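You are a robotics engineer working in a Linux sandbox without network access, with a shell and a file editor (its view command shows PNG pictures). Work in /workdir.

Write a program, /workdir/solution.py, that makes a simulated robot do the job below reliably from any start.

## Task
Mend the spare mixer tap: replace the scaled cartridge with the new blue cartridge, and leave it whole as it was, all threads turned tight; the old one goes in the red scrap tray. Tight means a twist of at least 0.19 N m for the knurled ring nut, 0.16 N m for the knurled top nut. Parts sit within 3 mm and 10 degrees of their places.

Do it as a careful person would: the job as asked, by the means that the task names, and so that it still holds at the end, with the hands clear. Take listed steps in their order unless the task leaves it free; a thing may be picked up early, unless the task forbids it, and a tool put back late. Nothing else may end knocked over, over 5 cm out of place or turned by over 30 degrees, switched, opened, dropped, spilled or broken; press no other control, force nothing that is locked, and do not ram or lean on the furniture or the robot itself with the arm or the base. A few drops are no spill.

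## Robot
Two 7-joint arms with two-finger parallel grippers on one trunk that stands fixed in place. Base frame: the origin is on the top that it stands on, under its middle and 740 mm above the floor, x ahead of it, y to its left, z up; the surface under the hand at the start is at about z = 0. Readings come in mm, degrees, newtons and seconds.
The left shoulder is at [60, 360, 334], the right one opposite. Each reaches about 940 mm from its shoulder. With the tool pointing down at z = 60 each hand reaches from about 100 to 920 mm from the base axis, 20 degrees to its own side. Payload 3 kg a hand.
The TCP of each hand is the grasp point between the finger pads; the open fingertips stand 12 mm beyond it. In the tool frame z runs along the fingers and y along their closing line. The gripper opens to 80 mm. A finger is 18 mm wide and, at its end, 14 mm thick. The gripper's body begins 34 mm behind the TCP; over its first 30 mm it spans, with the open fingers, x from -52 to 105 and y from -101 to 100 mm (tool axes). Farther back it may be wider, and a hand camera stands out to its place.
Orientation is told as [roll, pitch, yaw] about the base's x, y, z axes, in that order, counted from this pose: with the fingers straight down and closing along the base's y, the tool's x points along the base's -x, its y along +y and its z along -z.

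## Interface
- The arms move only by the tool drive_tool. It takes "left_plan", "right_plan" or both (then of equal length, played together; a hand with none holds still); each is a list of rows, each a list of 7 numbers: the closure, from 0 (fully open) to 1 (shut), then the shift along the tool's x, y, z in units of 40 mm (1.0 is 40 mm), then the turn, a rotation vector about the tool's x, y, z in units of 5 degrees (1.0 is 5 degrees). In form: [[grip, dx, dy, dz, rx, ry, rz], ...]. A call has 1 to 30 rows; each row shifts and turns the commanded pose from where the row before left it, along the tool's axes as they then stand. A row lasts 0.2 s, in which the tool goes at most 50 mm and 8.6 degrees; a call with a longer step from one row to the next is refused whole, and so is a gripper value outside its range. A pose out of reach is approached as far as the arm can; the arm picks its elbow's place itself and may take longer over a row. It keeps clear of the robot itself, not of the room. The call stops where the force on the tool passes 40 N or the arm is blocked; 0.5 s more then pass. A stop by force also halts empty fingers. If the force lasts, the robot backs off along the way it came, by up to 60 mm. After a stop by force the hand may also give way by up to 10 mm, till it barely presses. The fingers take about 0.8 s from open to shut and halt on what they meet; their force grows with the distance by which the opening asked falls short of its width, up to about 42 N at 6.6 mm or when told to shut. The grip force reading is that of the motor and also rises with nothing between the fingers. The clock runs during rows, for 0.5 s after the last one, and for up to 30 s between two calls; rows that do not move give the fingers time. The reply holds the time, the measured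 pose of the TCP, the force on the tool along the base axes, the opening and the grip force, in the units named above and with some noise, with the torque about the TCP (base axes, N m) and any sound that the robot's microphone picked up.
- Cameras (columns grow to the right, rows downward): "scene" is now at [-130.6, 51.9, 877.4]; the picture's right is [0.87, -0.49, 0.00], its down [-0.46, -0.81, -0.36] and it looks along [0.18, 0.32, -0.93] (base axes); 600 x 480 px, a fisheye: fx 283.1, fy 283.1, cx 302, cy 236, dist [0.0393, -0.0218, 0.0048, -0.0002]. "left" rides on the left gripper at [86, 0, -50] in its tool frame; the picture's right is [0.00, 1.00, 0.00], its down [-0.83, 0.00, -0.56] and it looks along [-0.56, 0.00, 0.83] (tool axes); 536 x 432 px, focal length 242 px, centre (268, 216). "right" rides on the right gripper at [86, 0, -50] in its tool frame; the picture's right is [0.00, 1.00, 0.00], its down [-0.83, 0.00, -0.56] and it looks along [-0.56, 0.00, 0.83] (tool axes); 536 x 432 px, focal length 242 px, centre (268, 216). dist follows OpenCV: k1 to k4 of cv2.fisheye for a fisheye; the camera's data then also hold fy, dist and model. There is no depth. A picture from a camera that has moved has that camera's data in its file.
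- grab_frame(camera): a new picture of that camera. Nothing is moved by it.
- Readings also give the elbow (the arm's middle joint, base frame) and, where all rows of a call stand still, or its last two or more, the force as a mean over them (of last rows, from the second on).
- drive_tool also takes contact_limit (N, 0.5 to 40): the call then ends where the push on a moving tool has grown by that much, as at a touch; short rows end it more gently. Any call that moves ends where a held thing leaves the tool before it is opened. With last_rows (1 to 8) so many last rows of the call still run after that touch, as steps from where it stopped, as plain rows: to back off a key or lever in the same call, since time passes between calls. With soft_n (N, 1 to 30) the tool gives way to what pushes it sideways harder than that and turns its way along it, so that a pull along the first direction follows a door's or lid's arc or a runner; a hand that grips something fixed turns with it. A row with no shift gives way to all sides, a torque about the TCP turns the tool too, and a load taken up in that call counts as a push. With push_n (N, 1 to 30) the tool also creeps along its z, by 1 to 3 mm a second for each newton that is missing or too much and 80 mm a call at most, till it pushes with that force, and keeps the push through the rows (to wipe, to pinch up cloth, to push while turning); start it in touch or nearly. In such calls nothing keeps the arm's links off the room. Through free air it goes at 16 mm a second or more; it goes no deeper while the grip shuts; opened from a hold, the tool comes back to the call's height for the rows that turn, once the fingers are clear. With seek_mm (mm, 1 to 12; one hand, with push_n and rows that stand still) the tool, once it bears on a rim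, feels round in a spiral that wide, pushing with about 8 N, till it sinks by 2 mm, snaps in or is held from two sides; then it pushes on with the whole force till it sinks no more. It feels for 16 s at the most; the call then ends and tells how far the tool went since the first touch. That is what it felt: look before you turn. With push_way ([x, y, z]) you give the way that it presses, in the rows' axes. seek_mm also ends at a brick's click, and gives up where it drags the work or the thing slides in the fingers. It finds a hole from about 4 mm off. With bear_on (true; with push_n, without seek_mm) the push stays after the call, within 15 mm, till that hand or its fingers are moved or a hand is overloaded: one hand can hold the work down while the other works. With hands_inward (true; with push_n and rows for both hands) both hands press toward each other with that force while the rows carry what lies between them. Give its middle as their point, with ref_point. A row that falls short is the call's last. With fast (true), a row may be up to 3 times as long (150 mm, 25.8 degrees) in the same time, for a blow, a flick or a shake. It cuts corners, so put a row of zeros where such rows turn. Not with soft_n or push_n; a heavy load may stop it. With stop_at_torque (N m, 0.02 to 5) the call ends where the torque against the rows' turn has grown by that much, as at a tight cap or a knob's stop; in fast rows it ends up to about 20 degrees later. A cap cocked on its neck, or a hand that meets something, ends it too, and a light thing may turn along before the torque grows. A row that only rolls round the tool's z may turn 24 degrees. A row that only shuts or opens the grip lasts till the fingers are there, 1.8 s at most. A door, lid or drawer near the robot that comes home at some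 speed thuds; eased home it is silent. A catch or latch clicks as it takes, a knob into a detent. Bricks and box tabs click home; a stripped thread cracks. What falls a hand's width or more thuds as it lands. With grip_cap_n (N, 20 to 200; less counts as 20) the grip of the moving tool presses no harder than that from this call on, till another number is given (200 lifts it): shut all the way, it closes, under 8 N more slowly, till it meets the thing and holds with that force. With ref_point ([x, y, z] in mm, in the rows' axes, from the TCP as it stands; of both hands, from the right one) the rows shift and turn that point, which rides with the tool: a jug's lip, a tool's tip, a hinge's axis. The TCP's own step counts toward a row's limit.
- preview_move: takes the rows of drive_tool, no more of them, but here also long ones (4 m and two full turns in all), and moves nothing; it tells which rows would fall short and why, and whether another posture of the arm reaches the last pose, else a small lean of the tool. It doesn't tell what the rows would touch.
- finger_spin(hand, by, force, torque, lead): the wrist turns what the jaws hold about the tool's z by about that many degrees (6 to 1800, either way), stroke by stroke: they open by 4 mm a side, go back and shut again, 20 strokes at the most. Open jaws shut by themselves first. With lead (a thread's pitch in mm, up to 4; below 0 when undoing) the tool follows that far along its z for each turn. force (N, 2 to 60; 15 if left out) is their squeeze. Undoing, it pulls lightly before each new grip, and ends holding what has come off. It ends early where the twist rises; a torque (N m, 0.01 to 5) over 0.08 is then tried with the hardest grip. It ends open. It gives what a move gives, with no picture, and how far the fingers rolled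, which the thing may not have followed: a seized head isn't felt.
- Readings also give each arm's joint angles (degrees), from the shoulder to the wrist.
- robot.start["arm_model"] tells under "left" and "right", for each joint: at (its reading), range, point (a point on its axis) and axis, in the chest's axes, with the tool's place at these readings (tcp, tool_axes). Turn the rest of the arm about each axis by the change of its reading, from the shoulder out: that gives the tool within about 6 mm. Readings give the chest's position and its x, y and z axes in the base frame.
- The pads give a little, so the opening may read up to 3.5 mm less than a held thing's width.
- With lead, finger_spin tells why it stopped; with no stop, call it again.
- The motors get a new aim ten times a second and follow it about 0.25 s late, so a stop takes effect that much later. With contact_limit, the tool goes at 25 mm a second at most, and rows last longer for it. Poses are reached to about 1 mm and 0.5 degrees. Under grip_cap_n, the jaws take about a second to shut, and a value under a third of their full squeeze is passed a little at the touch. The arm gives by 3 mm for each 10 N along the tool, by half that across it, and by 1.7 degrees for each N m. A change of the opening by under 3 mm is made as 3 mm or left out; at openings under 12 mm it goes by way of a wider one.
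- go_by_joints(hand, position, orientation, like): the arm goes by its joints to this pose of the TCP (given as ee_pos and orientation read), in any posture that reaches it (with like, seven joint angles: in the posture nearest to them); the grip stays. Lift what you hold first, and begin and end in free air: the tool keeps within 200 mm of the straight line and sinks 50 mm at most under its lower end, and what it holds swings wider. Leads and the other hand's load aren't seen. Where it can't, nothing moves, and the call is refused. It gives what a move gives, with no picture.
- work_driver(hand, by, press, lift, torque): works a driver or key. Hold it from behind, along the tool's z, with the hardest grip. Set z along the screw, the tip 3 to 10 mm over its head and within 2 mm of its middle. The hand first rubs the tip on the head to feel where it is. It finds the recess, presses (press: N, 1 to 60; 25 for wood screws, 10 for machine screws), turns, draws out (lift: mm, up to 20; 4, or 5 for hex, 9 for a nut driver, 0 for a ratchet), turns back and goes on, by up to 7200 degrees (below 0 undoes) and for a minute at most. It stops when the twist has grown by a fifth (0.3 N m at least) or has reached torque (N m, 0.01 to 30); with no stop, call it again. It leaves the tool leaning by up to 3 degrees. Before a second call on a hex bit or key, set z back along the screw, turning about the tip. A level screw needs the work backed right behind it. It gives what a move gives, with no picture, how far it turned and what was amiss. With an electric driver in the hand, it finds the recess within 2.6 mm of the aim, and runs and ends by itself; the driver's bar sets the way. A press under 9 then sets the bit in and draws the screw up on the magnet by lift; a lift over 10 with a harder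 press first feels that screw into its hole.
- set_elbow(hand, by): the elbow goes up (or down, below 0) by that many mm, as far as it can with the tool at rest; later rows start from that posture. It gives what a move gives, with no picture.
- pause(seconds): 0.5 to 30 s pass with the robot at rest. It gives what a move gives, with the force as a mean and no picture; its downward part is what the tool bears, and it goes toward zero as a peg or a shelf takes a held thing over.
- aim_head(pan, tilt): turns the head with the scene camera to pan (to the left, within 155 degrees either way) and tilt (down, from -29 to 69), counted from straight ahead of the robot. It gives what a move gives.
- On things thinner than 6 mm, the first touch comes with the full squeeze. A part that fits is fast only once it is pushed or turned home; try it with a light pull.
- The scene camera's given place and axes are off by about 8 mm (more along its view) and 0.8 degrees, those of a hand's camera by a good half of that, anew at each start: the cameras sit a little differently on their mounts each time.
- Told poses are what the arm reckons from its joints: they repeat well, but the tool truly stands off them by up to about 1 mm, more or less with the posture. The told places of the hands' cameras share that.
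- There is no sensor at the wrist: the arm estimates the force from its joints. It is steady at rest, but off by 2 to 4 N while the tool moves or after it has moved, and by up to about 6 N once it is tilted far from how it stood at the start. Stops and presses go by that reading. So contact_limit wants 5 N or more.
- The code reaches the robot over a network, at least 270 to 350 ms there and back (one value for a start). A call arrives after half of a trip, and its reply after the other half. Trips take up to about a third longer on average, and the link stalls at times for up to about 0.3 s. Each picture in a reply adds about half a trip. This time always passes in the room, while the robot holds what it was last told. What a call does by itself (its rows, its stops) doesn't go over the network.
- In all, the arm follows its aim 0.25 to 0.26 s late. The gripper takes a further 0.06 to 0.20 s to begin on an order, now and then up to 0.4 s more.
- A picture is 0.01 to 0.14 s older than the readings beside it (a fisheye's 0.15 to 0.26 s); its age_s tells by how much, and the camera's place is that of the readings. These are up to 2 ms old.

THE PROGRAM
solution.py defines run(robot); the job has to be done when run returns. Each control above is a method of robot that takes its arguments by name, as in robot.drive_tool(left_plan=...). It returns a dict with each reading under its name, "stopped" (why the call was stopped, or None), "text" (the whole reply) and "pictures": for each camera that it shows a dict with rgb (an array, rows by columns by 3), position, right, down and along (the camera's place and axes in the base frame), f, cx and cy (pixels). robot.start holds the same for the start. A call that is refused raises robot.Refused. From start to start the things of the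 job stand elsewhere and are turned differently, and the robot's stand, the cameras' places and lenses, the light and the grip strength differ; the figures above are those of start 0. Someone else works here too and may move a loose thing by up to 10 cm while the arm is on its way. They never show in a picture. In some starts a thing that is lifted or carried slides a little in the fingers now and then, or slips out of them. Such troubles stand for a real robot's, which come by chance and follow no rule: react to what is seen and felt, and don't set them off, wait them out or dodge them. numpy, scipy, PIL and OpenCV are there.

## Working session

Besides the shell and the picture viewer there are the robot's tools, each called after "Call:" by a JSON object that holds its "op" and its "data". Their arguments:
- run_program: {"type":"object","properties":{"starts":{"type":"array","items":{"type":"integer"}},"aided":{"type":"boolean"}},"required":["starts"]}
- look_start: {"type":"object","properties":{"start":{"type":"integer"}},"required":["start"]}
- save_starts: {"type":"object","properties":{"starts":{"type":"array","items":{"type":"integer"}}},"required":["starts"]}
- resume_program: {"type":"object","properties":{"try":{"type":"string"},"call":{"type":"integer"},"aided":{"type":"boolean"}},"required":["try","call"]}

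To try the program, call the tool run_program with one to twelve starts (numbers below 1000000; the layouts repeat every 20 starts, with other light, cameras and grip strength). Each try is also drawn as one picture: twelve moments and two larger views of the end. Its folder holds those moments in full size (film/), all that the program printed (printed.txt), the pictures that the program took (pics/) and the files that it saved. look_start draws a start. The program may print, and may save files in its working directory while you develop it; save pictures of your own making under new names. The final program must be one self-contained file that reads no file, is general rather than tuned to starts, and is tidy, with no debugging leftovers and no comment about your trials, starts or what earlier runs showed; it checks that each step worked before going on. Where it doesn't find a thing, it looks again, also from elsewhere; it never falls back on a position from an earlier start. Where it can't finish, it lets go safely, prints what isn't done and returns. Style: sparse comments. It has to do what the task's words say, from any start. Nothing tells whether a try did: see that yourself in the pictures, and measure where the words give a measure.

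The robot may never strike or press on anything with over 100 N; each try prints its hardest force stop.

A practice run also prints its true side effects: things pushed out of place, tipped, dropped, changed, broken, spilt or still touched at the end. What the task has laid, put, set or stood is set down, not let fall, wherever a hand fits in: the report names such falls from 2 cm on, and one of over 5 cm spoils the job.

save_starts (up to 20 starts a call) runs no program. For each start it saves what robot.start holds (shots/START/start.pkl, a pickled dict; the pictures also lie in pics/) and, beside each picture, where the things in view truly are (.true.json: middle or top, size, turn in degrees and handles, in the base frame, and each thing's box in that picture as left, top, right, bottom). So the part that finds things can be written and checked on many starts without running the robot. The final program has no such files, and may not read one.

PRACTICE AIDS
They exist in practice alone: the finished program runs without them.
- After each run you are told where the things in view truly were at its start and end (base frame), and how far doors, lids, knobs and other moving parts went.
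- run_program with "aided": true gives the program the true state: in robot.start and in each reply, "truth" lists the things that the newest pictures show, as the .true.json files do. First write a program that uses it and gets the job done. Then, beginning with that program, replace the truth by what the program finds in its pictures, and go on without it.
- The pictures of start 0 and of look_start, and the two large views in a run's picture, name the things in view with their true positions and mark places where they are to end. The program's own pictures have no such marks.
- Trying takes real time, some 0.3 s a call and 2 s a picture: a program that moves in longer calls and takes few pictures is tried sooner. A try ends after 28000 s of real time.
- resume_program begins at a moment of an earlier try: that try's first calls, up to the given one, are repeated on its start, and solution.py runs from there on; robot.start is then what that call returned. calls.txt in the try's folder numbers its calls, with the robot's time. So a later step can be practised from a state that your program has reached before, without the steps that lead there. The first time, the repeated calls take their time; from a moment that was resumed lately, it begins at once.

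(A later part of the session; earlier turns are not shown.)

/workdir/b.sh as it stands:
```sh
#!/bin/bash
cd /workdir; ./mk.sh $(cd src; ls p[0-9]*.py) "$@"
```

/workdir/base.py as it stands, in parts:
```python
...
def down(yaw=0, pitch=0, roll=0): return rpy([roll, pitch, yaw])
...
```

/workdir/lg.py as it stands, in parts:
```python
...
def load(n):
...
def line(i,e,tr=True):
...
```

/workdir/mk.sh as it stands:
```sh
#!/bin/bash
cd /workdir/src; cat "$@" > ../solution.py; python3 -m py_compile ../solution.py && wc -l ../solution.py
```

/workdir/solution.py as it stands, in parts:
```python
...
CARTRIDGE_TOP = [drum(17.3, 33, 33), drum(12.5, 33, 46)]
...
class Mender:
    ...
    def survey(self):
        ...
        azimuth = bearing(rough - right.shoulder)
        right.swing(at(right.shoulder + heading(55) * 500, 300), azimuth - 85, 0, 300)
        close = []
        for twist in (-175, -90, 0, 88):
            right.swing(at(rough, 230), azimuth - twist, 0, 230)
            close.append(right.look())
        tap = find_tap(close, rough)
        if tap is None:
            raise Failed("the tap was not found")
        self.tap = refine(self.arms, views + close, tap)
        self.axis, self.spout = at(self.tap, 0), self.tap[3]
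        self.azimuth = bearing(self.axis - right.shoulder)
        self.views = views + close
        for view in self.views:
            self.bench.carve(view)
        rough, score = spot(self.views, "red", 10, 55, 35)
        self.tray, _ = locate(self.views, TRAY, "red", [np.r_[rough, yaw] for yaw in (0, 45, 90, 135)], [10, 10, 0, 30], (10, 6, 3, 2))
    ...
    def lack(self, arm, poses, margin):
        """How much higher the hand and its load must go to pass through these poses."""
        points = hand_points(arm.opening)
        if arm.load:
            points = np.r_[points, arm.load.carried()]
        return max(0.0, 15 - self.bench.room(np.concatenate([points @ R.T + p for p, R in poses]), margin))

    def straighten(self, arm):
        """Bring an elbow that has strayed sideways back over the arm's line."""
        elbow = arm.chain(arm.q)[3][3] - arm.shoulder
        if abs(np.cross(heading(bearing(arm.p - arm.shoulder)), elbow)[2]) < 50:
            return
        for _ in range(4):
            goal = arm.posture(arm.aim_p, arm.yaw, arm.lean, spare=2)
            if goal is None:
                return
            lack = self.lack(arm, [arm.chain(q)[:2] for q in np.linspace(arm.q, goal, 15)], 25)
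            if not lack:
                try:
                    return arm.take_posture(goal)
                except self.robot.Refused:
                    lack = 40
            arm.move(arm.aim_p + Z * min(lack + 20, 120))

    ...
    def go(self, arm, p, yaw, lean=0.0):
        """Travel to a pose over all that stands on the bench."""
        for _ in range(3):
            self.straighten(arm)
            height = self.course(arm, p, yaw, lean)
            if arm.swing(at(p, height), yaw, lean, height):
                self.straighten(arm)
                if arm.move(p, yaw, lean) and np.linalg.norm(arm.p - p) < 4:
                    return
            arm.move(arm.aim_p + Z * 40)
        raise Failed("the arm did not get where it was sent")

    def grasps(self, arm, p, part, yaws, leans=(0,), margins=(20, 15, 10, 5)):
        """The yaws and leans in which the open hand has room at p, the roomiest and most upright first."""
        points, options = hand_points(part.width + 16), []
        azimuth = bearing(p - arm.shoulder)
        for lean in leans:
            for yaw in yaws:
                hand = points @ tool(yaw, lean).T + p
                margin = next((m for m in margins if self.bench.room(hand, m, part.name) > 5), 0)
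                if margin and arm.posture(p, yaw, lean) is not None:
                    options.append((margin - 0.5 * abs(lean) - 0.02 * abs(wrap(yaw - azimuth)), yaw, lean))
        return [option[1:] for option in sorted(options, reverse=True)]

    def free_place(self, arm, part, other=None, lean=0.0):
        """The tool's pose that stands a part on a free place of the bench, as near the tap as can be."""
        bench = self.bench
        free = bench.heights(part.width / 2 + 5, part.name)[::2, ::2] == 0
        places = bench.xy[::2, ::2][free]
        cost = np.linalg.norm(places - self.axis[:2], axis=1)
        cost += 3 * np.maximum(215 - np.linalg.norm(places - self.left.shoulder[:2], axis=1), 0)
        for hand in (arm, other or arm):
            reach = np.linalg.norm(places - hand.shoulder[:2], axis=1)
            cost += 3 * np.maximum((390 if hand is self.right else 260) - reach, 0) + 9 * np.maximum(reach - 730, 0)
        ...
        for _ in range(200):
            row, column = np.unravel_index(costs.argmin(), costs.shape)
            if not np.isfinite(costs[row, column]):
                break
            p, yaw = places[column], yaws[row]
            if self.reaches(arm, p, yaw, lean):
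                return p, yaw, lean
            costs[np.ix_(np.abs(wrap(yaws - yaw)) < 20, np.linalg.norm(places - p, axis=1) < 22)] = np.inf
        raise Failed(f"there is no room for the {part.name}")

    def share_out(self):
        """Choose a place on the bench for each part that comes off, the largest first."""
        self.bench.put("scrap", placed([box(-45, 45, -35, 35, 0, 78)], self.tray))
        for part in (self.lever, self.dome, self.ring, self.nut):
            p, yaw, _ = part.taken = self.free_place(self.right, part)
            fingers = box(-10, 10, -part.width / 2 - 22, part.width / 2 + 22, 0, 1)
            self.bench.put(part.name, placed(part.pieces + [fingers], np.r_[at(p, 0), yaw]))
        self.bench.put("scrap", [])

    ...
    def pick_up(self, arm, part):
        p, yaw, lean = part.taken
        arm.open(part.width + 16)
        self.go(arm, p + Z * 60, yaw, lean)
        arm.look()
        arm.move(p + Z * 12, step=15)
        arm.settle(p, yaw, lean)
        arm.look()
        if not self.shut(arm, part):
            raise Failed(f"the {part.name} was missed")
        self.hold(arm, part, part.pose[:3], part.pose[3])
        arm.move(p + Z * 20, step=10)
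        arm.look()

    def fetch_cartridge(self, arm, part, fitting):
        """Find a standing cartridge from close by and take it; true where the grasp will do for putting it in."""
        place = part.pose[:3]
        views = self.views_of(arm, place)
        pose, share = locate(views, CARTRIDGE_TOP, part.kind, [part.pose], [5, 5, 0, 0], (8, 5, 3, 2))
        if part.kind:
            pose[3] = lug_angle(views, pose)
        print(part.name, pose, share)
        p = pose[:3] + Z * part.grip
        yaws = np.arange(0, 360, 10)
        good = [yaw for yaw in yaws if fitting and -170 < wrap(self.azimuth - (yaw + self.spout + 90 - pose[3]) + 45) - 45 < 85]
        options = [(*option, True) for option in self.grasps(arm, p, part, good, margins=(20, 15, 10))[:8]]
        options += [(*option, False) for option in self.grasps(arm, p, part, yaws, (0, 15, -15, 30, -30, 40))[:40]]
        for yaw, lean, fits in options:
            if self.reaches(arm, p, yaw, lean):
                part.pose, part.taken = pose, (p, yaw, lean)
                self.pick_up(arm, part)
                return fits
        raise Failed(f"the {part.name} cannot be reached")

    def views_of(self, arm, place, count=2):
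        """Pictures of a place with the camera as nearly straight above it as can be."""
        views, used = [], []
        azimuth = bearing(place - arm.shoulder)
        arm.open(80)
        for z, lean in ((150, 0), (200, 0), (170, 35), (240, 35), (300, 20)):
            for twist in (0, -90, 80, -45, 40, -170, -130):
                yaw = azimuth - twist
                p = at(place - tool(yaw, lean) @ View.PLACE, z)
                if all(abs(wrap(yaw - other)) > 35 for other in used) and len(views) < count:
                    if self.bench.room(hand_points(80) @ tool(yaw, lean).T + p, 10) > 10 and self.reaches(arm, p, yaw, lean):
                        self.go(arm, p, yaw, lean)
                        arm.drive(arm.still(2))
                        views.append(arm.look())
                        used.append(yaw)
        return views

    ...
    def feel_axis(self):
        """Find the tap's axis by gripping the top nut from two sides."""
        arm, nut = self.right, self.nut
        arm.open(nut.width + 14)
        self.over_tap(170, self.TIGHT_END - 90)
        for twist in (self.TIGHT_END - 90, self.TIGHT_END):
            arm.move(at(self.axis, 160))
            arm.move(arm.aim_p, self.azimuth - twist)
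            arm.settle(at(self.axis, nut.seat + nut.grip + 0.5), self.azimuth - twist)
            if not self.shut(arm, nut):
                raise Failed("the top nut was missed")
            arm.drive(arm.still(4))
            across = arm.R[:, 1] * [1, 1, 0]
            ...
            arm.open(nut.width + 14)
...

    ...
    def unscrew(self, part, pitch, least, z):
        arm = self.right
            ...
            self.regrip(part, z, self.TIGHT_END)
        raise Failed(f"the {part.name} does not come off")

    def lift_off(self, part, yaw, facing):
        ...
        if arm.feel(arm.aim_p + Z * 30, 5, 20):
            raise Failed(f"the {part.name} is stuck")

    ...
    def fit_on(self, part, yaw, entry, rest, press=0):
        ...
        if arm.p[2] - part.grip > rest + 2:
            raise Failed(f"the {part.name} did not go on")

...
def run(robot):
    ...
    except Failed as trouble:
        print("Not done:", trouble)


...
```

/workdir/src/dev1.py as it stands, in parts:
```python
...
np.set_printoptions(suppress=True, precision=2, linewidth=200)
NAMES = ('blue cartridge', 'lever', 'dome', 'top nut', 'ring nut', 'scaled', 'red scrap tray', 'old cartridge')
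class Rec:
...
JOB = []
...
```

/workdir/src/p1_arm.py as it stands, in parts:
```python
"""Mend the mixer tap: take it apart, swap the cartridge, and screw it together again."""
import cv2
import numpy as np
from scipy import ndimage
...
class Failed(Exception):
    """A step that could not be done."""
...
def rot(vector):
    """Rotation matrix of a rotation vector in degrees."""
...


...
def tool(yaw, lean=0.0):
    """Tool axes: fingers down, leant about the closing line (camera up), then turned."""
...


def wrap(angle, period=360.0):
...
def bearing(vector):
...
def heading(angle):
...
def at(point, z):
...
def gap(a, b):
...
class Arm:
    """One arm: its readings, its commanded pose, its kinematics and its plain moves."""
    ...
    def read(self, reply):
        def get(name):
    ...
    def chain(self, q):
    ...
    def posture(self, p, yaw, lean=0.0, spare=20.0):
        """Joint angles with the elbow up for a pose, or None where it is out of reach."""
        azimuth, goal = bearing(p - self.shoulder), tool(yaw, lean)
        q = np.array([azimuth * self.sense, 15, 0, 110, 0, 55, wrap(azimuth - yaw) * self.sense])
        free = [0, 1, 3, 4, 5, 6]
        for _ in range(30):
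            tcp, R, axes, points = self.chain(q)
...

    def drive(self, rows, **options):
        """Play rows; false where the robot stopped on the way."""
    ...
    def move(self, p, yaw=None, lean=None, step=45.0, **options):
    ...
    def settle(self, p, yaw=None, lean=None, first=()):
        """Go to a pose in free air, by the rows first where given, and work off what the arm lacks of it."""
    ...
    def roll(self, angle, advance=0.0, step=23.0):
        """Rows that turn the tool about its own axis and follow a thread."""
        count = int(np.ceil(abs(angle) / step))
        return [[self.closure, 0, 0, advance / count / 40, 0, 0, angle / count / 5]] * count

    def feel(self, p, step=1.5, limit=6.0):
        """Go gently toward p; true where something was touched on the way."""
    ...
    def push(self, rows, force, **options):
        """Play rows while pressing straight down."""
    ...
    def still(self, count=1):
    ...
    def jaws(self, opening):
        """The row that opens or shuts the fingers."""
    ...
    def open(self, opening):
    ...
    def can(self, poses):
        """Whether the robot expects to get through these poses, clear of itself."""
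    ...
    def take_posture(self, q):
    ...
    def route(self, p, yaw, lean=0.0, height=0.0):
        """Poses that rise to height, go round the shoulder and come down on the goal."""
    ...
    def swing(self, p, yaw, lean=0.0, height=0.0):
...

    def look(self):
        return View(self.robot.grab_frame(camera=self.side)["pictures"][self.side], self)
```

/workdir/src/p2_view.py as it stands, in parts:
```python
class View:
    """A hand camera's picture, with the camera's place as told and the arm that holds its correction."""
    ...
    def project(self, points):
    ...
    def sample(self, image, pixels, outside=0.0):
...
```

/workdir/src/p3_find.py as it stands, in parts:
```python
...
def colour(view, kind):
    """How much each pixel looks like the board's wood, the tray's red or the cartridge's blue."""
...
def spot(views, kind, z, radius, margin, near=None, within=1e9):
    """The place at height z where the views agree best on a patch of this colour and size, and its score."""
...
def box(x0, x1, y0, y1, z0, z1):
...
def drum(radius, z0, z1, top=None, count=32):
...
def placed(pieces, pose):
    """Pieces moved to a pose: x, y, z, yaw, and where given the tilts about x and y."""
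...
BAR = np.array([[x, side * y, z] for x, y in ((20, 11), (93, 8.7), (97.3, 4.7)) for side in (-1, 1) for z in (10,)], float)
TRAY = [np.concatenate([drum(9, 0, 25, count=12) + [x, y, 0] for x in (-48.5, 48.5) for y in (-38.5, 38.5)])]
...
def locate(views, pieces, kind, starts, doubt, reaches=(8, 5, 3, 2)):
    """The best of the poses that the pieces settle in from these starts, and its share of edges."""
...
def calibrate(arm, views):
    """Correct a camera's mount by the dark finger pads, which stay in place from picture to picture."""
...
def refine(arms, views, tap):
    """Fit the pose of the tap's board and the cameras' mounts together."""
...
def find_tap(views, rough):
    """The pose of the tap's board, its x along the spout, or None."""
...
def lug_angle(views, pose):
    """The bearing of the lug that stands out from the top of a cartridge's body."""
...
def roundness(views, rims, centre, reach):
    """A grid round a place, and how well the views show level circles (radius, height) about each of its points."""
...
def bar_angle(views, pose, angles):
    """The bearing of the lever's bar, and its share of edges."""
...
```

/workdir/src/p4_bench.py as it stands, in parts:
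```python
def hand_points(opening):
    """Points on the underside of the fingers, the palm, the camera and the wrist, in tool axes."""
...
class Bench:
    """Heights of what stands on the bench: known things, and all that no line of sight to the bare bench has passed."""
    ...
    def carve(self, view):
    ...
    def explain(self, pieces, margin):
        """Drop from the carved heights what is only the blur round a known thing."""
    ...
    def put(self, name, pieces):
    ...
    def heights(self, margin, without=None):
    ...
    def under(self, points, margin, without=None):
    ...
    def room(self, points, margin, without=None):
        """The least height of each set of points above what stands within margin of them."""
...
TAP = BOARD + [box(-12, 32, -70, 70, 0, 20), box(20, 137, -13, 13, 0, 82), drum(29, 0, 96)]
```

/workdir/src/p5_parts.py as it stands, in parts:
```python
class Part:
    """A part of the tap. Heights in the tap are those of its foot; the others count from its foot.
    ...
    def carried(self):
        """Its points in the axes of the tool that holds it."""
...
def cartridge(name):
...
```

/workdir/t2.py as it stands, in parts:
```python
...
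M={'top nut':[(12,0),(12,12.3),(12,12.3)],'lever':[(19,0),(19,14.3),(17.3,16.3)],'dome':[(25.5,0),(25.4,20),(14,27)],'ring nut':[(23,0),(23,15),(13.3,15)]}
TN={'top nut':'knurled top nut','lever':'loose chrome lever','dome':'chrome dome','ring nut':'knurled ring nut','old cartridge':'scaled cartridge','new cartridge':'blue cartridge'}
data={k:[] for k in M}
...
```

```bash
cd /workdir && cat > src/p6_job.py <<'EOF'


class Workplace:
    """The two arms and what is known of the bench: looking round, and travelling over it."""

    PARKED = [-140, 15, 0, 110, 0, 55, 0]

    def __init__(self, robot):
        self.robot = robot
        self.left, self.right = self.arms = [Arm(robot, "left"), Arm(robot, "right")]
        self.left.pair = self.right.pair = self.arms
        self.worker = self.right
        self.bench = Bench()
        self.nut = Part("top nut", [(12, 0), (11.6, 12.6)], 15, 14, 23.3, 143, 137.4, 133, 0)
        self.lever = Part("lever", [(18.5, 0), (18.6, 14.3), (17.3, 16.3)], 16.3, 14.5, 37.4, 143, 117, 117, 16,
                          [np.r_[BAR, BAR - Z * 6]])
        self.dome = Part("dome", [(25.7, 0), (25, 20.3), (13.8, 27)], 27, 22, 50.5, 107, 90.3, 89, 30)
        self.ring = Part("ring nut", [(23.2, 0), (23, 15), (13.3, 15.3)], 15, 14.5, 45.7, 104, 97, 92, 37)
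        self.old, self.new = cartridge("old cartridge"), cartridge("new cartridge")

    def station(self, arm, azimuth, radius=430, z=400):
        arm.swing(at(arm.shoulder + heading(azimuth) * radius, z), azimuth, 25, 380)
        return arm.look()

    def park_left(self):
        self.left.swing(at(self.left.shoulder + heading(125) * 520, 380), 125, 0, 330)
        self.left.take_posture(self.PARKED)

    def use(self, arm):
        """Bring this arm out, with the other one out of its way."""
        left, right = self.arms
        if arm is left and self.worker is right:
            self.go(right, at(right.shoulder + heading(10) * 430, 400), 10)
            left.take_posture(left.posture(at(left.shoulder + heading(125) * 520, 380), 125))
        elif arm is right and self.worker is left:
            self.park_left()
        self.worker = arm
        return arm

    def survey(self):
        left, right = self.arms
        views = [self.station(right, 10)] + [self.station(left, azimuth) for azimuth in (-40, 0, 35, 70)]
        self.park_left()
        views += [self.station(right, azimuth) for azimuth in (38, 66)]
        for arm in self.arms:
            calibrate(arm, views)
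        rough, score = spot(views, "wood", 15, 58, 35, at([330, 100], 0), 300)
        azimuth = bearing(rough - right.shoulder)
        right.swing(at(right.shoulder + heading(55) * 500, 300), azimuth - 85, 0, 300)
        close = []
        for twist in (-175, -90, 0, 88):
            right.swing(at(rough, 230), azimuth - twist, 0, 230)
            close.append(right.look())
        tap = find_tap(close, rough)
        if tap is None:
            raise Failed("the tap was not found")
        self.tap = refine(self.arms, views + close, tap)
        self.axis, self.spout = at(self.tap, 0), self.tap[3]
        self.azimuth = bearing(self.axis - right.shoulder)
        views += close
        for view in views:
            self.bench.carve(view)
        rough, red = spot(views, "red", 10, 55, 35)
        self.tray, a = locate(views, TRAY, "red", [np.r_[rough, yaw] for yaw in (0, 45, 90, 135)], [10, 10, 0, 30], (10, 6, 3, 2))
        rough, blue = spot(views, "blue", 25, 17, 22)
        self.new.pose, b = locate(views, CARTRIDGE_TOP, "blue", [np.r_[rough, 0]], [8, 8, 0, 0], (6, 4, 2))
        note("survey", score, red, a, blue, b)
        for name, pieces in (("tap", placed(TAP, self.tap)), ("tray", placed(TRAY, self.tray)),
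                             (self.new.name, placed(self.new.pieces, self.new.pose))):
            self.bench.put(name, pieces)
            self.bench.explain(pieces, 25)
        self.bench.put("spindle", placed([drum(26, 0, 148), box(0, 100, -14, 14, 0, 130)], self.tap))

    def lack(self, arm, poses, margin):
        """How much higher the hand and its load must go to pass through these poses."""
        points = hand_points(arm.opening)
        if arm.load:
            points = np.r_[points, arm.load.carried()]
        points = np.concatenate([points @ R.T + p for p, R in poses])
        return max(0.0, 15 - self.bench.room(points, margin), 85 - points[:, 2].min())

    def straighten(self, arm):
        """Bring an elbow that has strayed sideways back over the arm's line."""
        elbow = arm.chain(arm.q)[3][3] - arm.shoulder
        if abs(np.cross(heading(bearing(arm.p - arm.shoulder)), elbow)[2]) < 50:
            return
        for _ in range(4):
            goal = arm.posture(arm.aim_p, arm.yaw, arm.lean, spare=2)
            if goal is None:
                return
            lack = self.lack(arm, [arm.chain(q)[:2] for q in np.linspace(arm.q, goal, 15)], 25)
            if not lack:
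                try:
                    return arm.take_posture(goal)
                except self.robot.Refused:
                    lack = 40
            arm.move(arm.aim_p + Z * min(lack + 20, 120))

    def course(self, arm, p, yaw, lean):
        height = max(arm.aim_p[2], p[2])
        return height + self.lack(arm, arm.route(p, yaw, lean, height)[:-1], 10)

    def reaches(self, arm, p, yaw, lean=0.0):
        if arm.posture(p, yaw, lean) is None:
            return False
        poses = arm.route(p, yaw, lean, self.course(arm, p, yaw, lean))
        return arm.can(poses[:-2][::len(poses) // 12 + 1] + poses[-2:])

    def go(self, arm, p, yaw, lean=0.0):
        """Travel to a pose over all that stands on the bench."""
        if gap(arm.aim_p, p) < 3 and abs(wrap(arm.yaw - yaw)) + abs(arm.lean - lean) < 3 and arm.move(p, yaw, lean):
            return
        for _ in range(3):
            self.straighten(arm)
            height = self.course(arm, p, yaw, lean)
            if arm.swing(at(p, height), yaw, lean, height):
                self.straighten(arm)
                if arm.move(p, yaw, lean) and np.linalg.norm(arm.p - p) < 4:
                    return
            outward = heading(bearing(arm.p - arm.shoulder))
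            arm.move(arm.aim_p + (outward * 60 if "leant" in arm.reply["text"] else Z * 40))
        raise Failed("the arm did not get where it was sent")

    def views_of(self, place, count=2):
        """Pictures of a place with the camera as nearly straight above it as can be."""
        arm = self.worker
        if not arm.load:
            arm = self.use(self.right if gap(place, self.right.shoulder) < 790 else self.left)
            arm.open(80)
        views, used = [], []
        azimuth = bearing(place[:3] - arm.shoulder)
        for z, lean in ((150, 0), (200, 0), (170, 35), (240, 35), (300, 20)):
            lean = arm.lean if arm.load else lean
            for twist in (0, -90, 80, -45, 40, -170, -130):
                yaw = azimuth - twist
                p = at(place[:3] - tool(yaw, lean) @ View.PLACE, z)
                if all(abs(wrap(yaw - other)) > 35 for other in used) and len(views) < count:
                    if not self.lack(arm, [(p, tool(yaw, lean))], 10) and self.reaches(arm, p, yaw, lean):
                        self.go(arm, p, yaw, lean)
                        views.append(arm.look())
                        used.append(yaw)
        return views


class Handler(Workplace):
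    """Finding loose parts, picking them up and standing them down."""

    def mark(self, part, pose):
        part.pose = pose
        self.bench.put(part.name, [] if pose is None else placed(part.pieces, pose))

    def spy(self, views, part, reach=125):
        """The pose of an upright part within reach of where it was last, or None."""
        near = part.pose
        grid, score = roundness(views, part.rims, near, reach)
        score -= 0.15 * (self.bench.under(grid, part.rims[0][0] * 0.6, part.name) > near[2])
        peaks = np.argwhere(score == ndimage.maximum_filter(score, 15))
        found = []
        for i, j in sorted(peaks, key=lambda peak: -score[tuple(peak)])[:4]:
            pose, share = locate(views, part.outline, None, [np.r_[grid[i, j], near[2:4]]], [3, 3, 0, 0], (6, 4, 2))
            blue = max(view.sample(colour(view, "blue"), view.project(drum(10, 30, 33) + pose[:3])).mean() for view in views)
            if (blue > 0.3) == (part is self.new):
                found.append((share + score[i, j], pose, share))
        found.sort(key=lambda entry: -entry[0])
        note("spy", part, views, found)
        if not found or found[0][0] < 0.65:
            return None
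        pose = found[0][1]
        if part is self.lever:
            pose[3], share = bar_angle(views, pose, range(0, 360, 5))
            note("bar", part, views, pose, share)
        return pose

    def search(self, part):
        """Find a part from above: where it was last, and then round about."""
        views = []
        for shift, count, reach in (([0, 0], 2, 125), ([0, 120], 1, 170), ([0, -120], 1, 170), ([110, 0], 1, 220), ([-110, 0], 1, 220)):
            views += self.views_of(part.pose[:3] + at(shift, 0), count)
            pose = self.spy(views, part, reach) if views else None
            if pose is not None:
                if gap(pose, part.pose) > 30:
                    self.mark(part, pose)
                    views = self.views_of(pose) or views
                    pose = self.spy(views, part, 10)
                    if pose is None:
                        continue
                if part is self.new:
                    pose[3] = lug_angle(views, pose)
                    note("lug", part, views, pose, 0)
                part.sure, part.grasp = True, None
                return self.mark(part, pose)
        raise Failed(f"the {part.name} was not found")

    def grasps(self, arm, p, part, yaws, leans=(0,), margins=(20, 15, 10, 5)):
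        """The yaws and leans in which the open hand has room at p, the roomiest and most upright first."""
        points, options = hand_points(part.width + 16), []
        azimuth = bearing(p - arm.shoulder)
        for lean in leans:
            for yaw in yaws:
                hand = points @ tool(yaw, lean).T + p
                margin = next((m for m in margins if self.bench.room(hand, m, part.name) > 5), 0)
                if margin and arm.posture(p, yaw, lean) is not None:
                    options.append((margin - 0.5 * abs(lean) - 0.02 * abs(wrap(yaw - azimuth)), yaw, lean))
        return sorted(options, reverse=True)

    def goals(self, arm, part, turn, lean):
        """Poses of the tool, turned and leant so against a part, that put it where it belongs; the best first."""
        if part is self.old:
            spots = sorted(([x, y, 0] for x in (-26, -13, 0, 13, 26) for y in (-16, 0, 16)), key=np.linalg.norm)
            for margin in (20, 10, 5):
                for p in spots @ rot(Z * self.tray[3]).T + at(self.tray, 4 + part.grip):
                    if self.bench.under(p, 25) <= 25:
                        for _, yaw, _ in self.grasps(arm, p, part, range(0, 360, 20), [lean], [margin])[:6]:
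                            yield p, yaw
            return
        p = at(self.axis, part.rest + part.grip)
        yaws = {self.lever: [self.spout + turn], self.new: [self.spout + 90 + turn]}.get(part, [])
        if part is not self.lever:
            yaws += [bearing(p - arm.shoulder) - twist for twist in (92, 2, -45, 45, -90, 135, -135, 180)]
        for yaw in yaws:
            if arm.posture(p, yaw, lean) is not None:
                yield p, yaw

    def choose_grasp(self, part):
        """The arm, yaw and lean with which a part can be taken and brought where it belongs."""
        p, facing = part.pose[:3] + Z * part.grip, part.pose[3]
        turns = np.arange(0, 360, 10)
        if part is self.lever:
            turns = turns[np.abs(wrap(turns, 180)) <= 40]
        for arm in (self.right, self.left):
            options = self.grasps(arm, p, part, facing + turns, (0, 15, -15, 30, -30, 40))
            if part is self.new:
                keyed = lambda yaw, lean: arm.posture(at(self.axis, 120), self.spout + 90 + yaw - facing, lean) is not None
                options = sorted(((worth + 7 * keyed(yaw, lean), yaw, lean) for worth, yaw, lean in options), reverse=True)
            if part.grasp and part.grasp[0] is arm:
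                options = self.grasps(arm, p, part, [part.grasp[1]], [part.grasp[2]]) + options
            goals = {}
            for _, yaw, lean in options[:60]:
                key = (lean, yaw if part is self.lever else 0)
                if key not in goals:
                    goals[key] = next(self.goals(arm, part, yaw - facing, lean), None)
                if goals[key] and self.reaches(self.use(arm), p, yaw, lean):
                    return arm, yaw, lean
        raise Failed(f"the {part.name} cannot be reached")

    def shut(self, arm, part, force=200):
        arm.drive(arm.jaws(0), grip_cap_n=force)
        return abs(arm.opening - part.width) < 2.5

    def hold(self, arm, part, pose):
        """Note that the arm holds the part that stood in this pose."""
        part.offset, part.turn = arm.R.T @ (pose[:3] - arm.p) * [1, 0, 1], arm.R.T @ rot(Z * pose[3])
        arm.load, part.sure = part, False
        self.mark(part, None)
        note("hold", part, arm)

    def seize(self, arm, part, yaw, lean):
        """Come down on a part, take hold and lift it a little; false where it was not there to be held."""
        p, above = part.pose[:3] + Z * part.grip, arm.aim_p
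        if not arm.feel(p + Z * 3, 5, 9):
            arm.settle(p, yaw, lean)
            if self.shut(arm, part):
                self.hold(arm, part, part.pose)
                if arm.feel(p + Z * 25, 5, 25):
                    raise Failed(f"the {part.name} is stuck")
                return True
            arm.open(min(arm.opening + 20, 80) if arm.opening > part.width else part.width + 16)
        arm.move(above)
        return False

    def take(self, part):
        """Pick a part up from the bench, after a last look at it; gives the arm that holds it."""
        for _ in range(6):
            if not part.sure:
                self.search(part)
            arm, yaw, lean = self.choose_grasp(part)
            self.go(arm, part.pose[:3] + Z * (part.grip + 60), yaw, lean, )
            arm.open(part.width + 16)
            seen = self.spy([arm.look()], part)
            if seen is not None:
                off, turned = gap(seen, part.pose), abs(wrap(seen[3] - part.pose[3]))
                if off > 2 or turned > 4 or not part.grasp:
                    self.mark(part, seen)
                if off < 6 and turned < 8 and self.seize(arm, part, yaw, lean):
                    return arm
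            part.sure = False
        raise Failed(f"the {part.name} could not be picked up")

    def free_place(self, arm, part, lean=0.0):
        """The tool's pose that stands a part on a free place of the bench, as near the tap as can be."""
        bench = self.bench
        free = bench.heights(part.width / 2 + 5, part.name)[::2, ::2] == 0
        places = bench.xy[::2, ::2][free]
        cost = np.linalg.norm(places - self.axis[:2], axis=1)
        cost += 3 * np.maximum(215 - np.linalg.norm(places - self.left.shoulder[:2], axis=1), 0)
        reach = np.linalg.norm(places - arm.shoulder[:2], axis=1)
        cost += 9 * np.maximum((430 if arm is self.right else 300) - reach, 0) + 9 * np.maximum(reach - 730, 0)
        toward = (places - arm.shoulder[:2]) / reach[:, None]
        cost += 3 * np.maximum(130 - np.abs(toward @ [-arm.shoulder[1], arm.shoulder[0]]), 0)
        cost[places[:, 0] > 570] = np.inf
        order = np.argsort(cost)[:900]
        places, cost = np.c_[places[order], np.full(len(order), part.grip)], cost[order]
        yaws = np.arange(0, 360, 15)
        costs = np.full((len(yaws), len(places)), np.inf)
        for row, yaw in zip(costs, yaws):
            hand, foot = (places[:, None] + points @ tool(yaw, lean).T for points in (hand_points(part.width + 16), part.carried()))
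            for margin in (8, 15, 25):
                fits = (bench.room(hand, margin, part.name) > 5) & (bench.under(foot, min(margin + 4, 18), part.name).max(1) == 0)
                row[fits] = cost[fits] - 3 * margin
        for _ in range(200):
            row, column = np.unravel_index(costs.argmin(), costs.shape)
            if not np.isfinite(costs[row, column]):
                break
            p, yaw = places[column], yaws[row]
            if self.reaches(arm, p, yaw, lean):
                return p, yaw
            costs[np.ix_(np.abs(wrap(yaws - yaw)) < 20, np.linalg.norm(places - p, axis=1) < 22)] = np.inf
        raise Failed(f"there is no room for the {part.name}")

    def share_out(self):
        """Choose a place on the bench for each part that comes off, the largest first."""
        self.bench.put("scrap", placed([box(-45, 45, -35, 35, 0, 78)], self.tray))
        self.places = {}
        for part in (self.lever, self.dome, self.ring, self.nut):
            p, yaw = self.places[part] = self.free_place(self.right, part)
            fingers = box(-10, 10, -part.width / 2 - 22, part.width / 2 + 22, 0, 1)
            self.bench.put(f"place of {part.name}", placed(part.pieces + [fingers], np.r_[at(p, 0), yaw]))
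        self.bench.put("scrap", [])

    def set_down(self, arm, part, p, yaw):
        """Stand the held part down from above p and let go; false where something else was in the way."""
        lean, above = arm.lean, arm.aim_p
        note("carry", part, arm)
        if arm.feel(p + Z * 14, 5, 9) or not arm.feel(p - Z * 7, 1.5):
            arm.move(above)
            return False
        note("down", part, arm, p)
        arm.open(part.width + 14)
        self.mark(part, np.r_[at(arm.p + arm.R @ part.offset, p[2] - part.grip), bearing(arm.R @ part.turn[:, 0])])
        part.grasp = (arm, yaw, lean)
        arm.move(p + Z * 60, yaw, lean)
        seen = self.spy([arm.look()], part, 15)
        part.sure = seen is not None and gap(seen, part.pose) < 6
        return True

    def lay_aside(self, arm, part):
        self.bench.put(f"place of {part.name}", [])
        for attempt in range(3):
            p, yaw = self.places.pop(part, None) or self.free_place(arm, part, arm.lean)
            self.go(arm, p + Z * 60, yaw, arm.lean)
            if self.set_down(arm, part, p, yaw):
                return part.sure or self.search(part)
            self.bench.put(f"in the way of {part.name} {attempt}", [drum(40, 0, 80) + at(p, 0)])
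        raise Failed(f"the {part.name} could not be set down")


class Mender(Handler):
    """The work at the tap. A hand's twist is its turn from the line of its arm; it grows as a nut is tightened."""

    STROKE, TIGHT_END, LOOSE_END = 264.0, 92.0, -172.0

    def over_tap(self, opening, twist=None):
        arm = self.use(self.right)
        if gap(arm.aim_p, self.axis) > 5 or abs(arm.lean) > 1:
            self.go(arm, at(self.axis, 175), self.azimuth - (self.TIGHT_END if twist is None else twist))
        else:
            arm.move(at(self.axis, max(175, arm.aim_p[2])))
        arm.drive(arm.jaws(opening) + (arm.roll(twist - self.twist()) if twist is not None else []))
        return arm

    def twist(self):
        return wrap(self.azimuth - self.right.yaw + 40) - 40

    def standing(self, part, press=7):
        """How high above its seat the fingertips feel a part on the tap, or None where it is not there."""
        arm, home = self.over_tap(part.probe), part.seat + part.height + 12 + self.level
        if not arm.feel(at(self.axis, home + 6), 5, 9) and not arm.feel(at(self.axis, home - 4), 1.2, 7):
            arm.move(at(self.axis, 175))
            return None
        if press > 7:
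            arm.feel(at(self.axis, home - 14), 1.5, press)
            note("press", part, arm)
        height = arm.p[2] - home
        note("standing", part.name, height)
        arm.move(at(self.axis, 175))
        return height

    def feel_tap(self):
        """Find the tap's axis by gripping the top nut from two sides, and its height by touching it."""
        nut, self.level = self.nut, 0.0
        arm = self.over_tap(nut.width + 14, self.TIGHT_END - 90)
        for twist in (self.TIGHT_END - 90, self.TIGHT_END):
            arm.move(at(self.axis, 160))
            arm.move(arm.aim_p, self.azimuth - twist)
            arm.settle(at(self.axis, nut.seat + nut.grip + 0.5), self.azimuth - twist)
            if not self.shut(arm, nut):
                raise Failed("the top nut was missed")
            arm.drive(arm.still(4))
            across = arm.R[:, 1] * [1, 1, 0]
            self.axis = self.axis + across * (across @ (arm.p - self.axis))
            arm.open(nut.width + 14)
        self.level = self.standing(nut) or 0.0
        note("axis", self.axis - self.tap[:3])

    def regrip(self, part, z, twist, force=200):
        """Let go of a part on the tap, turn the hand to this twist and take hold again."""
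        arm = self.right
        rows = arm.jaws(part.width + 12) + arm.rows([(at(self.axis, z), tool(arm.yaw))]) + arm.roll(twist - self.twist())
        arm.settle(at(self.axis, z), self.azimuth - twist, 0, rows)
        if not self.shut(arm, part, force):
            raise Failed(f"the {part.name} was missed")

    def unscrew(self, part, strokes):
        """Undo a nut; from so many strokes on, try with a light pull whether it has come off."""
        pitch, z = (1.0, 147.3) if part is self.nut else (1.5, 110.8)
        advance = pitch * self.STROKE / 360
        arm = self.over_tap(part.width + 12, self.TIGHT_END)
        for stroke in range(1, 12):
            self.regrip(part, z, self.TIGHT_END)
            arm.drive(arm.roll(-self.STROKE, -advance) + arm.still(2))
            if stroke >= strokes:
                before = arm.p[2]
                arm.drive(arm.rows([(arm.aim_p + Z * 3, arm.aim_R)]) + arm.still(3))
                if arm.p[2] - before > 2.0 and not arm.feel(arm.aim_p + Z * 14, 4, 10):
                    return self.hold(arm, part, np.r_[arm.p - Z * part.grip, 0])
            z = min(z + advance, part.rest + part.grip) if part is self.nut else z
        raise Failed(f"the {part.name} does not come off")

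    def lift_off(self, part):
        """Take hold of a part that lies loose or is pushed onto the tap, and draw it up."""
        part.pose = np.r_[at(self.axis, part.seat), self.spout + 90 * (part is not self.lever)]
        if part in (self.lever, self.dome):
            yaw, lean = self.spout if part is self.lever else self.azimuth - self.TIGHT_END, 0
            arm = self.use(self.right)
        else:
            arm, yaw, lean = self.choose_grasp(part)
        self.go(arm, at(self.axis, 175), yaw, lean)
        arm.open(part.width + 14)
        if not self.seize(arm, part, yaw, lean):
            raise Failed(f"the {part.name} was missed")

    def clear_tap(self, arm, part):
        arm.move(at(arm.aim_p, part.grip + (118 if part in (self.old, self.new) else 158)))
        if arm is self.right and abs(arm.lean) < 1 and self.twist() < -100:
            arm.drive(arm.roll(-40 - self.twist()))

    def fell_on_tap(self, part):
        """After a drop: true where the part is on the tap, else it is looked for."""
        note("dropped", part, self.worker)
        if gap(part.pose, self.axis) < 12 and self.standing(part) is not None:
            return True
        self.search(part)
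        return False

    def remove(self, part, strokes=0):
        """Take a part off the tap and stand it on the bench."""
        for _ in range(4):
            try:
                if part in (self.nut, self.ring):
                    self.unscrew(part, strokes)
                else:
                    self.lift_off(part)
                self.clear_tap(self.worker, part)
                return self.lay_aside(self.worker, part)
            except Dropped:
                strokes = 1
                if not self.fell_on_tap(part):
                    return
        raise Failed(f"the {part.name} keeps slipping")

    def find_tray(self, views):
        """Correct the tray's pose by new pictures; true where it has stayed in its place."""
        rough, score = spot(views, "red", 10, 55, 35, self.tray, 130)
        starts = [self.tray] + [np.r_[rough, yaw] for yaw in (0, 45, 90, 135)]
        pose, share = locate(views, TRAY, "red", starts, [10, 10, 0, 30], (10, 6, 3, 2))
        note("tray", views, pose, self.tray, score, share)
        stayed = gap(pose, self.tray) < 10
        if share > 0.15:
            self.tray = pose
            self.bench.put("tray", placed(TRAY, pose))
        return stayed and share > 0.15

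    def bin_old(self, arm):
        old = self.old
        for _ in range(4):
            goal = next((goal for goal in islice(self.goals(arm, old, 0, arm.lean), 80) if self.reaches(arm, *goal, arm.lean)), None)
            if goal is None:
                self.lay_aside(arm, old)
                arm = self.take(old)
                continue
            p, yaw = goal
            self.go(arm, p + Z * 80, yaw, arm.lean)
            if self.find_tray([arm.look()]) and self.set_down(arm, old, p, yaw):
                return
            self.find_tray(self.views_of(self.tray))
        raise Failed("the old cartridge could not be put in the tray")

    def scrap(self):
        """Draw the old cartridge out and stand it in the tray."""
        inside = True
        for _ in range(4):
            try:
                if inside:
                    self.lift_off(self.old)
                    self.clear_tap(self.worker, self.old)
                else:
                    self.take(self.old)
                return self.bin_old(self.worker)
            except Dropped:
                inside = self.fell_on_tap(self.old)
        raise Failed("the old cartridge keeps slipping")

    def lower(self, arm, part):
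        """Lower the held part till it touches; gives how high above its rest it is then."""
        arm.feel(at(arm.aim_p, part.rest + part.grip - 3.5), 2, 7)
        note("lower", part, arm)
        return arm.p[2] - part.grip - part.rest

    def fit_on(self, arm, part):
        """Put the held part on the tap and let go; false, with the part still held, where it does not go on."""
        turn, lean = arm.yaw - bearing(arm.aim_R @ part.turn[:, 0]), arm.lean
        yaw = next((yaw for p, yaw in self.goals(arm, part, turn, lean) if self.reaches(arm, p, yaw, lean)), None)
        if yaw is None:
            return False
        above = at(self.axis, 113 if part is self.new else 155) - tool(yaw, lean) @ part.offset
        self.go(arm, above + Z * 3, yaw, lean)
        arm.settle(above, yaw, lean)
        note("carry", part, arm)
        height = self.lower(arm, part)
        for _ in range(3):
            if height < 2 or part is self.new and height < 22:
                break
            arm.push(arm.still(2), 8, seek_mm=5)
            note("seek", part, arm)
            arm.move(arm.aim_p + Z)
            height, before = self.lower(arm, part), height
            if before - height < 1.5:
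                break
        for twiddle in (4, -4, 8, -8) if part is self.lever else ():
            if 9 < height < 22:
                arm.move(arm.aim_p + Z * 2, yaw + twiddle)
                height = self.lower(arm, part)
        if height > max(part.entry - part.rest - 3, 0) * (part is not self.lever) + 9 * (part is self.lever):
            arm.move(above + Z * 3)
            return False
        part.pose = np.r_[at(self.axis, part.rest + height), arm.yaw - turn]
        arm.open(part.width + 12)
        arm.move(at(arm.aim_p, 175))
        return True

    def seat_cartridge(self):
        """Turn the cartridge, where its lug lies on the tap's rim, till it drops into the slot."""
        new = self.new
        for attempt in range(4):
            height = self.standing(new)
            if height is None or height < 3:
                return height is not None
            new.pose = np.r_[at(self.axis, new.seat + height), new.pose[3]]
            if attempt:
                new.pose[3] = lug_angle(self.views_of(self.axis), new.pose)
            turn = wrap(self.spout + 90 - new.pose[3])
            arm = self.over_tap(new.width + 12, turn / 2 - 40)
            self.regrip(new, new.pose[2] + new.grip, turn / 2 - 40)
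            for twiddle in (0, 11, -11, 22, -22, 33, -33):
                arm.move(at(self.axis, new.pose[2] + new.grip + 2.5))
                arm.drive(arm.roll(twiddle - turn / 2 - 40 - self.twist()))
                if self.lower(arm, new) < 5:
                    break
            arm.open(new.width + 12)
        return False

    def screw(self, part):
        """Run a nut down briskly, then slowly till the wrist feels that it is tight."""
        pitch, strokes, angle, lowest, force, torque = (1.0, 5, 264, 147.3, 200, 0.21) if part is self.nut else (1.5, 4, 240, 111.8, 28, 0.27)
        arm, idle, z = self.over_tap(part.width + 12), [], part.rest + part.grip
        for stroke in range(strokes):
            self.regrip(part, z, self.LOOSE_END, force)
            if stroke == 0:
                arm.move(arm.aim_p - Z * 1.5)
            arm.drive(arm.roll(angle, pitch * angle / 360) + arm.still(4))
            idle.append(arm.torque[2])
            z = max(z - pitch * angle / 360, lowest)
        for _ in range(4):
            self.regrip(part, lowest, self.LOOSE_END, force)
            while self.twist() < self.TIGHT_END - 10:
                angle = min(self.TIGHT_END - self.twist(), 130)
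                arm.drive(arm.roll(angle, pitch * angle / 360, 5), stop_at_torque=torque + 0.05)
                arm.drive(arm.roll(2) + arm.still(6))
                note("torque", part.name, arm.torque[2], np.round(idle, 2), round(self.twist()))
                if arm.torque[2] - np.median(idle) > torque:
                    arm.open(part.width + 12)
                    return True
        arm.open(part.width + 12)
        return False

    def make_fast(self, part):
        """Bring a part that lies on the tap home, and feel whether it is."""
        if part is self.new:
            return self.seat_cartridge()
        if part in (self.nut, self.ring) and not self.screw(part):
            return False
        height = self.standing(part, 28 if part is self.dome else 7)
        return height is not None and height < 2

    def install(self, part):
        for _ in range(5):
            try:
                arm = self.take(part)
                if not self.fit_on(arm, part):
                    self.lay_aside(arm, part)
                    continue
            except Dropped:
                if not self.fell_on_tap(part):
                    continue
            if self.make_fast(part):
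                return self.mark(part, None)
            self.remove(part, 1)
        raise Failed(f"the {part.name} did not go on")

    def mend(self):
        self.survey()
        self.share_out()
        self.feel_tap()
        self.remove(self.nut, 5)
        self.remove(self.lever)
        spindle = placed([drum(26, 0, 143)], self.tap)
        self.bench.put("spindle", spindle)
        self.remove(self.dome)
        self.remove(self.ring, 4)
        self.bench.put("spindle", [])
        self.scrap()
        self.install(self.new)
        self.bench.put("spindle", spindle)
        for part in (self.ring, self.dome, self.lever):
            self.install(part)
        self.bench.put("spindle", placed([drum(26, 0, 148), box(0, 100, -14, 14, 0, 130)], self.tap))
        self.install(self.nut)
        self.over_tap(80)
        self.right.move(at(self.axis, 230))
        self.right.look()


def run(robot):
    try:
        Mender(robot).mend()
    except Failed as trouble:
        print("Not done:", trouble)
EOF
python3 - <<'EOF'
def sub(f,a,b):
    s=open(f).read(); assert s.count(a)==1,(f,a,s.count(a)); open(f,'w').write(s.replace(a,b))
f='/workdir/src/p1_arm.py'
sub(f,'import cv2\n','from itertools import islice\n\nimport cv2\n')
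sub(f,'''        azimuth, goal = bearing(p - self.shoulder), tool(yaw, lean)
''','''        azimuth, goal = bearing(p - self.shoulder), tool(yaw, lean)
        if gap(p - goal[:, 2] * 210, self.shoulder) > 810:
            return None
''')
sub(f,'''    def look(self):
''','''    def look(self):
        self.drive(self.still())
''')
EOF
cat > src/dev2.py <<'EOF'


TN = {'top nut': 'knurled top nut', 'lever': 'loose chrome lever', 'dome': 'chrome dome', 'ring nut': 'knurled ring nut', 'old cartridge': 'scaled cartridge', 'new cartridge': 'blue cartridge'}
NOTES = []
def _truth(name):
    for e in reversed(JOB[0].robot.log):
        if e['call'] == 'grab_frame':
            return next((t for t in e['reply'].get('truth', []) if t['name'] == name), None)
def _foot(part):
    t = _truth(TN[part.name])
    if not t: return None
    c = np.array(t['centre'], float)
    if part.name == 'lever': c -= heading(t['yaw'] + 180) * 40
    if 'cartridge' in part.name: c -= heading(t['yaw'] - 90) * 1.5
    return c, t['yaw'], t['tilt']
def _extra(r): return ' | '.join(l for l in r['text'].split('\n') if l and not l.startswith(('left_', 'right_', 'chest', 'head', 'clock', 'left joints', 'right joints', 'stops so')))
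def note(kind, *a):
    f = lambda x: np.round(np.array(x, float), 1)
    if kind == 'spy':
        part, views, found = a; t = _foot(part)
        s = f"{part.name} v{len(views)} " + ' '.join(f"{e[0]:.2f}({e[2]:.2f})" + (f"e{f((e[1][:2] - t[0][:2]))}" if t else '') for e in found[:2]) + (f" moved{gap(t[0], part.pose):.0f} tilt{t[2]}" if t else ' notruth')
    elif kind in ('bar', 'lug'):
        part, views, pose, share = a; t = _foot(part)
        s = f"{pose[3]:.0f} err {wrap(pose[3] - t[1] - (180 if kind == 'bar' else -90)) if t else 999:.0f} {share:.2f}"
    elif kind in ('hold', 'carry', 'dropped'):
        part, arm = a; txt = _extra(arm.reply) if kind == 'dropped' else ''
        View(JOB[0].robot.grab_frame(camera=arm.side)["pictures"][arm.side], arm); t = _foot(part)
        s = f"{part.name} {arm.side[0]} at{f(arm.p)} lean{arm.lean:.0f} w{arm.opening:.1f} " + (f"inhand{f(arm.R.T @ (t[0] - arm.p))} tilt{t[2]} " if t else '') + txt
    elif kind == 'down':
        part, arm, p = a; s = f"{part.name} {arm.p[2] - p[2]:.1f}"
    elif kind in ('lower', 'seek', 'press'):
        part, arm = a; s = f"{part.name} h{arm.p[2] - part.grip - part.rest:.1f} d{f(arm.p[:2] - JOB[0].axis[:2])} F{f(arm.force)} " + (_extra(arm.reply) if kind != 'lower' else '')
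    elif kind == 'tray':
        views, pose, old, score, share = a; t = _truth('red scrap tray') or _truth('mend scrap')
        s = f"v{len(views)} shift{gap(pose, old):.0f} err{f(pose[:2] - t['centre'][:2]) if t else ''} {score:.2f} {share:.2f}"
    else:
        s = ' '.join(str(np.round(x, 2)) if not isinstance(x, str) else x for x in a)
    NOTES.append(f"{len(JOB[0].robot.log)} {kind} {s}")
    open('notes.txt', 'w').write('\n'.join(NOTES) + '\n')
EOF
./b.sh dev1.py dev2.py
```

```text
1424 ../solution.py
```

```bash
cd /workdir && python3 - <<'EOF'
def sub(f,a,b):
    s=open(f).read(); assert s.count(a)==1,(f,a,s.count(a)); open(f,'w').write(s.replace(a,b))
sub('src/p6_job.py','''            self.go(arm, part.pose[:3] + Z * (part.grip + 60), yaw, lean, )
            arm.open(part.width + 16)
''','''            arm.open(part.width + 16)
            self.go(arm, part.pose[:3] + Z * (part.grip + 60), yaw, lean)
''')
sub('src/p1_arm.py','count = int(np.ceil(abs(angle) / step))','count = int(abs(angle) / step) + 1')
EOF
./b.sh dev1.py dev2.py; python3 -m pyflakes solution.py 2>&1 | head
```

```text
1424 ../solution.py
python3.13: No module named pyflakes
```

Call:
{"op": "run_program", "data": {"starts": [42,43], "aided": true}}

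```text
start 42: the program ran to its end; ended at 179 s after 103 calls; force stops 0; side effects: mend top is still touched; picture: runs/026_start42/film.png
truly, at the start (base frame, mm): loose chrome lever middle [282.0, 385.0, 125.0], turned -90.0 degrees; chrome dome middle [282.0, 345.0, 103.0], turned -90.0 degrees; knurled top nut middle [282.0, 345.0, 141.0], turned -90.0 degrees; mend scrap top [282.0, 585.0, 4.0], turned -90.0 degrees; vent tube middle [462.0, 83.0, 51.0], turned 90.0 degrees; vent tube middle [462.0, 145.0, 51.0], turned 90.0 degrees; tap leaflet middle [628.0, 493.0, 133.0], turned -90.0 degrees; vent tube middle [462.0, 207.0, 51.0], turned 90.0 degrees; yellow baby bottle middle [357.0, 117.0, 55.0], turned -50.0 degrees; vent stand middle [462.0, 145.0, 23.0], turned -90.0 degrees; green baby bottle middle [357.0, 200.0, 55.0], turned -70.0 degrees; baby bottle leaflet middle [631.0, -105.0, 133.0], turned -90.0 degrees; red scrap tray middle [282.0, 585.0, 13.0], turned -90.0 degrees
truly, at the end (base frame, mm): blue cartridge middle [161.0, 576.0, 36.0], turned 18.0 degrees; loose chrome lever middle [282.0, 385.0, 123.0], turned -90.0 degrees; chrome dome middle [282.0, 345.0, 103.0], turned -90.0 degrees; knurled top nut middle [254.0, 320.0, 261.0], turned 160.0 degrees; scaled cartridge middle [281.0, 345.0, 107.0], turned -90.0 degrees; mend scrap top [282.0, 585.0, 4.0], turned -90.0 degrees; yellow hood middle [247.0, 207.0, 23.0], turned 90.0 degrees; green baby bottle middle [357.0, 200.0, 55.0], turned -70.0 degrees; vent tube middle [462.0, 207.0, 51.0], turned 90.0 degrees; yellow baby bottle middle [357.0, 117.0, 55.0], turned -50.0 degrees; pink collar middle [247.0, 129.0, 10.0], turned 90.0 degrees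; vent tube middle [462.0, 145.0, 51.0], turned 90.0 degrees; vent stand middle [462.0, 145.0, 23.0], turned -90.0 degrees; teat middle [247.0, 51.0, 19.0], turned 90.0 degrees; vent tube middle [462.0, 83.0, 51.0], turned 90.0 degrees; red scrap tray middle [282.0, 585.0, 13.0], turned -90.0 degrees
Not done: the arm did not get where it was sent

start 43: the program ran to its end; ended at 785 s after 410 calls; force stops 0; side effects: none; picture: runs/026_start43/film.png
truly, at the start (base frame, mm): blue cartridge middle [389.0, -26.0, 36.0], turned -111.0 degrees; loose chrome lever middle [282.0, 85.0, 125.0], turned -90.0 degrees; chrome dome middle [282.0, 45.0, 103.0], turned -90.0 degrees; knurled top nut middle [282.0, 45.0, 141.0], turned -90.0 degrees; mend scrap top [282.0, 285.0, 4.0], turned -90.0 degrees; tap leaflet middle [559.0, 237.0, 133.0], turned -83.0 degrees; vent tube middle [462.0, -93.0, 51.0], turned 90.0 degrees; vent tube middle [462.0, -155.0, 51.0], turned 90.0 degrees; vent tube middle [462.0, -217.0, 51.0], turned 90.0 degrees; green baby bottle middle [357.0, -100.0, 55.0], turned -70.0 degrees; vent stand middle [462.0, -155.0, 23.0], turned -90.0 degrees; yellow baby bottle middle [357.0, -183.0, 55.0], turned -50.0 degrees; pan support middle [347.0, 600.0, 22.0], turned -70.0 degrees; red scrap tray middle [282.0, 285.0, 13.0], turned -90.0 degrees; yellow hood middle [247.0, -93.0, 23.0], turned 90.0 degrees
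truly, at the end (base frame, mm): loose chrome lever middle [283.0, 84.0, 125.0], turned -91.0 degrees; chrome dome middle [282.0, 45.0, 103.0], turned -91.0 degrees; knurled top nut middle [282.0, 45.0, 141.0], turned 129.0 degrees; scaled cartridge middle [280.0, 281.0, 40.0], turned -70.0 degrees; mend scrap top [282.0, 285.0, 4.0], turned -90.0 degrees; yellow hood middle [247.0, -93.0, 23.0], turned 90.0 degrees; green baby bottle middle [357.0, -100.0, 55.0], turned -70.0 degrees; vent tube middle [462.0, -93.0, 51.0], turned 90.0 degrees; yellow baby bottle middle [357.0, -183.0, 55.0], turned -50.0 degrees; pink collar middle [247.0, -171.0, 10.0], turned 90.0 degrees; vent tube middle [462.0, -155.0, 51.0], turned 90.0 degrees; red scrap tray middle [282.0, 285.0, 13.0], turned -90.0 degrees; vent stand middle [462.0, -155.0, 23.0], turned -90.0 degrees; tap leaflet middle [559.0, 237.0, 133.0], turned -83.0 degrees; teat middle [247.0, -249.0, 19.0], turned 90.0 degrees; green hood middle [247.0, -327.0, 23.0], turned 90.0 degrees
```

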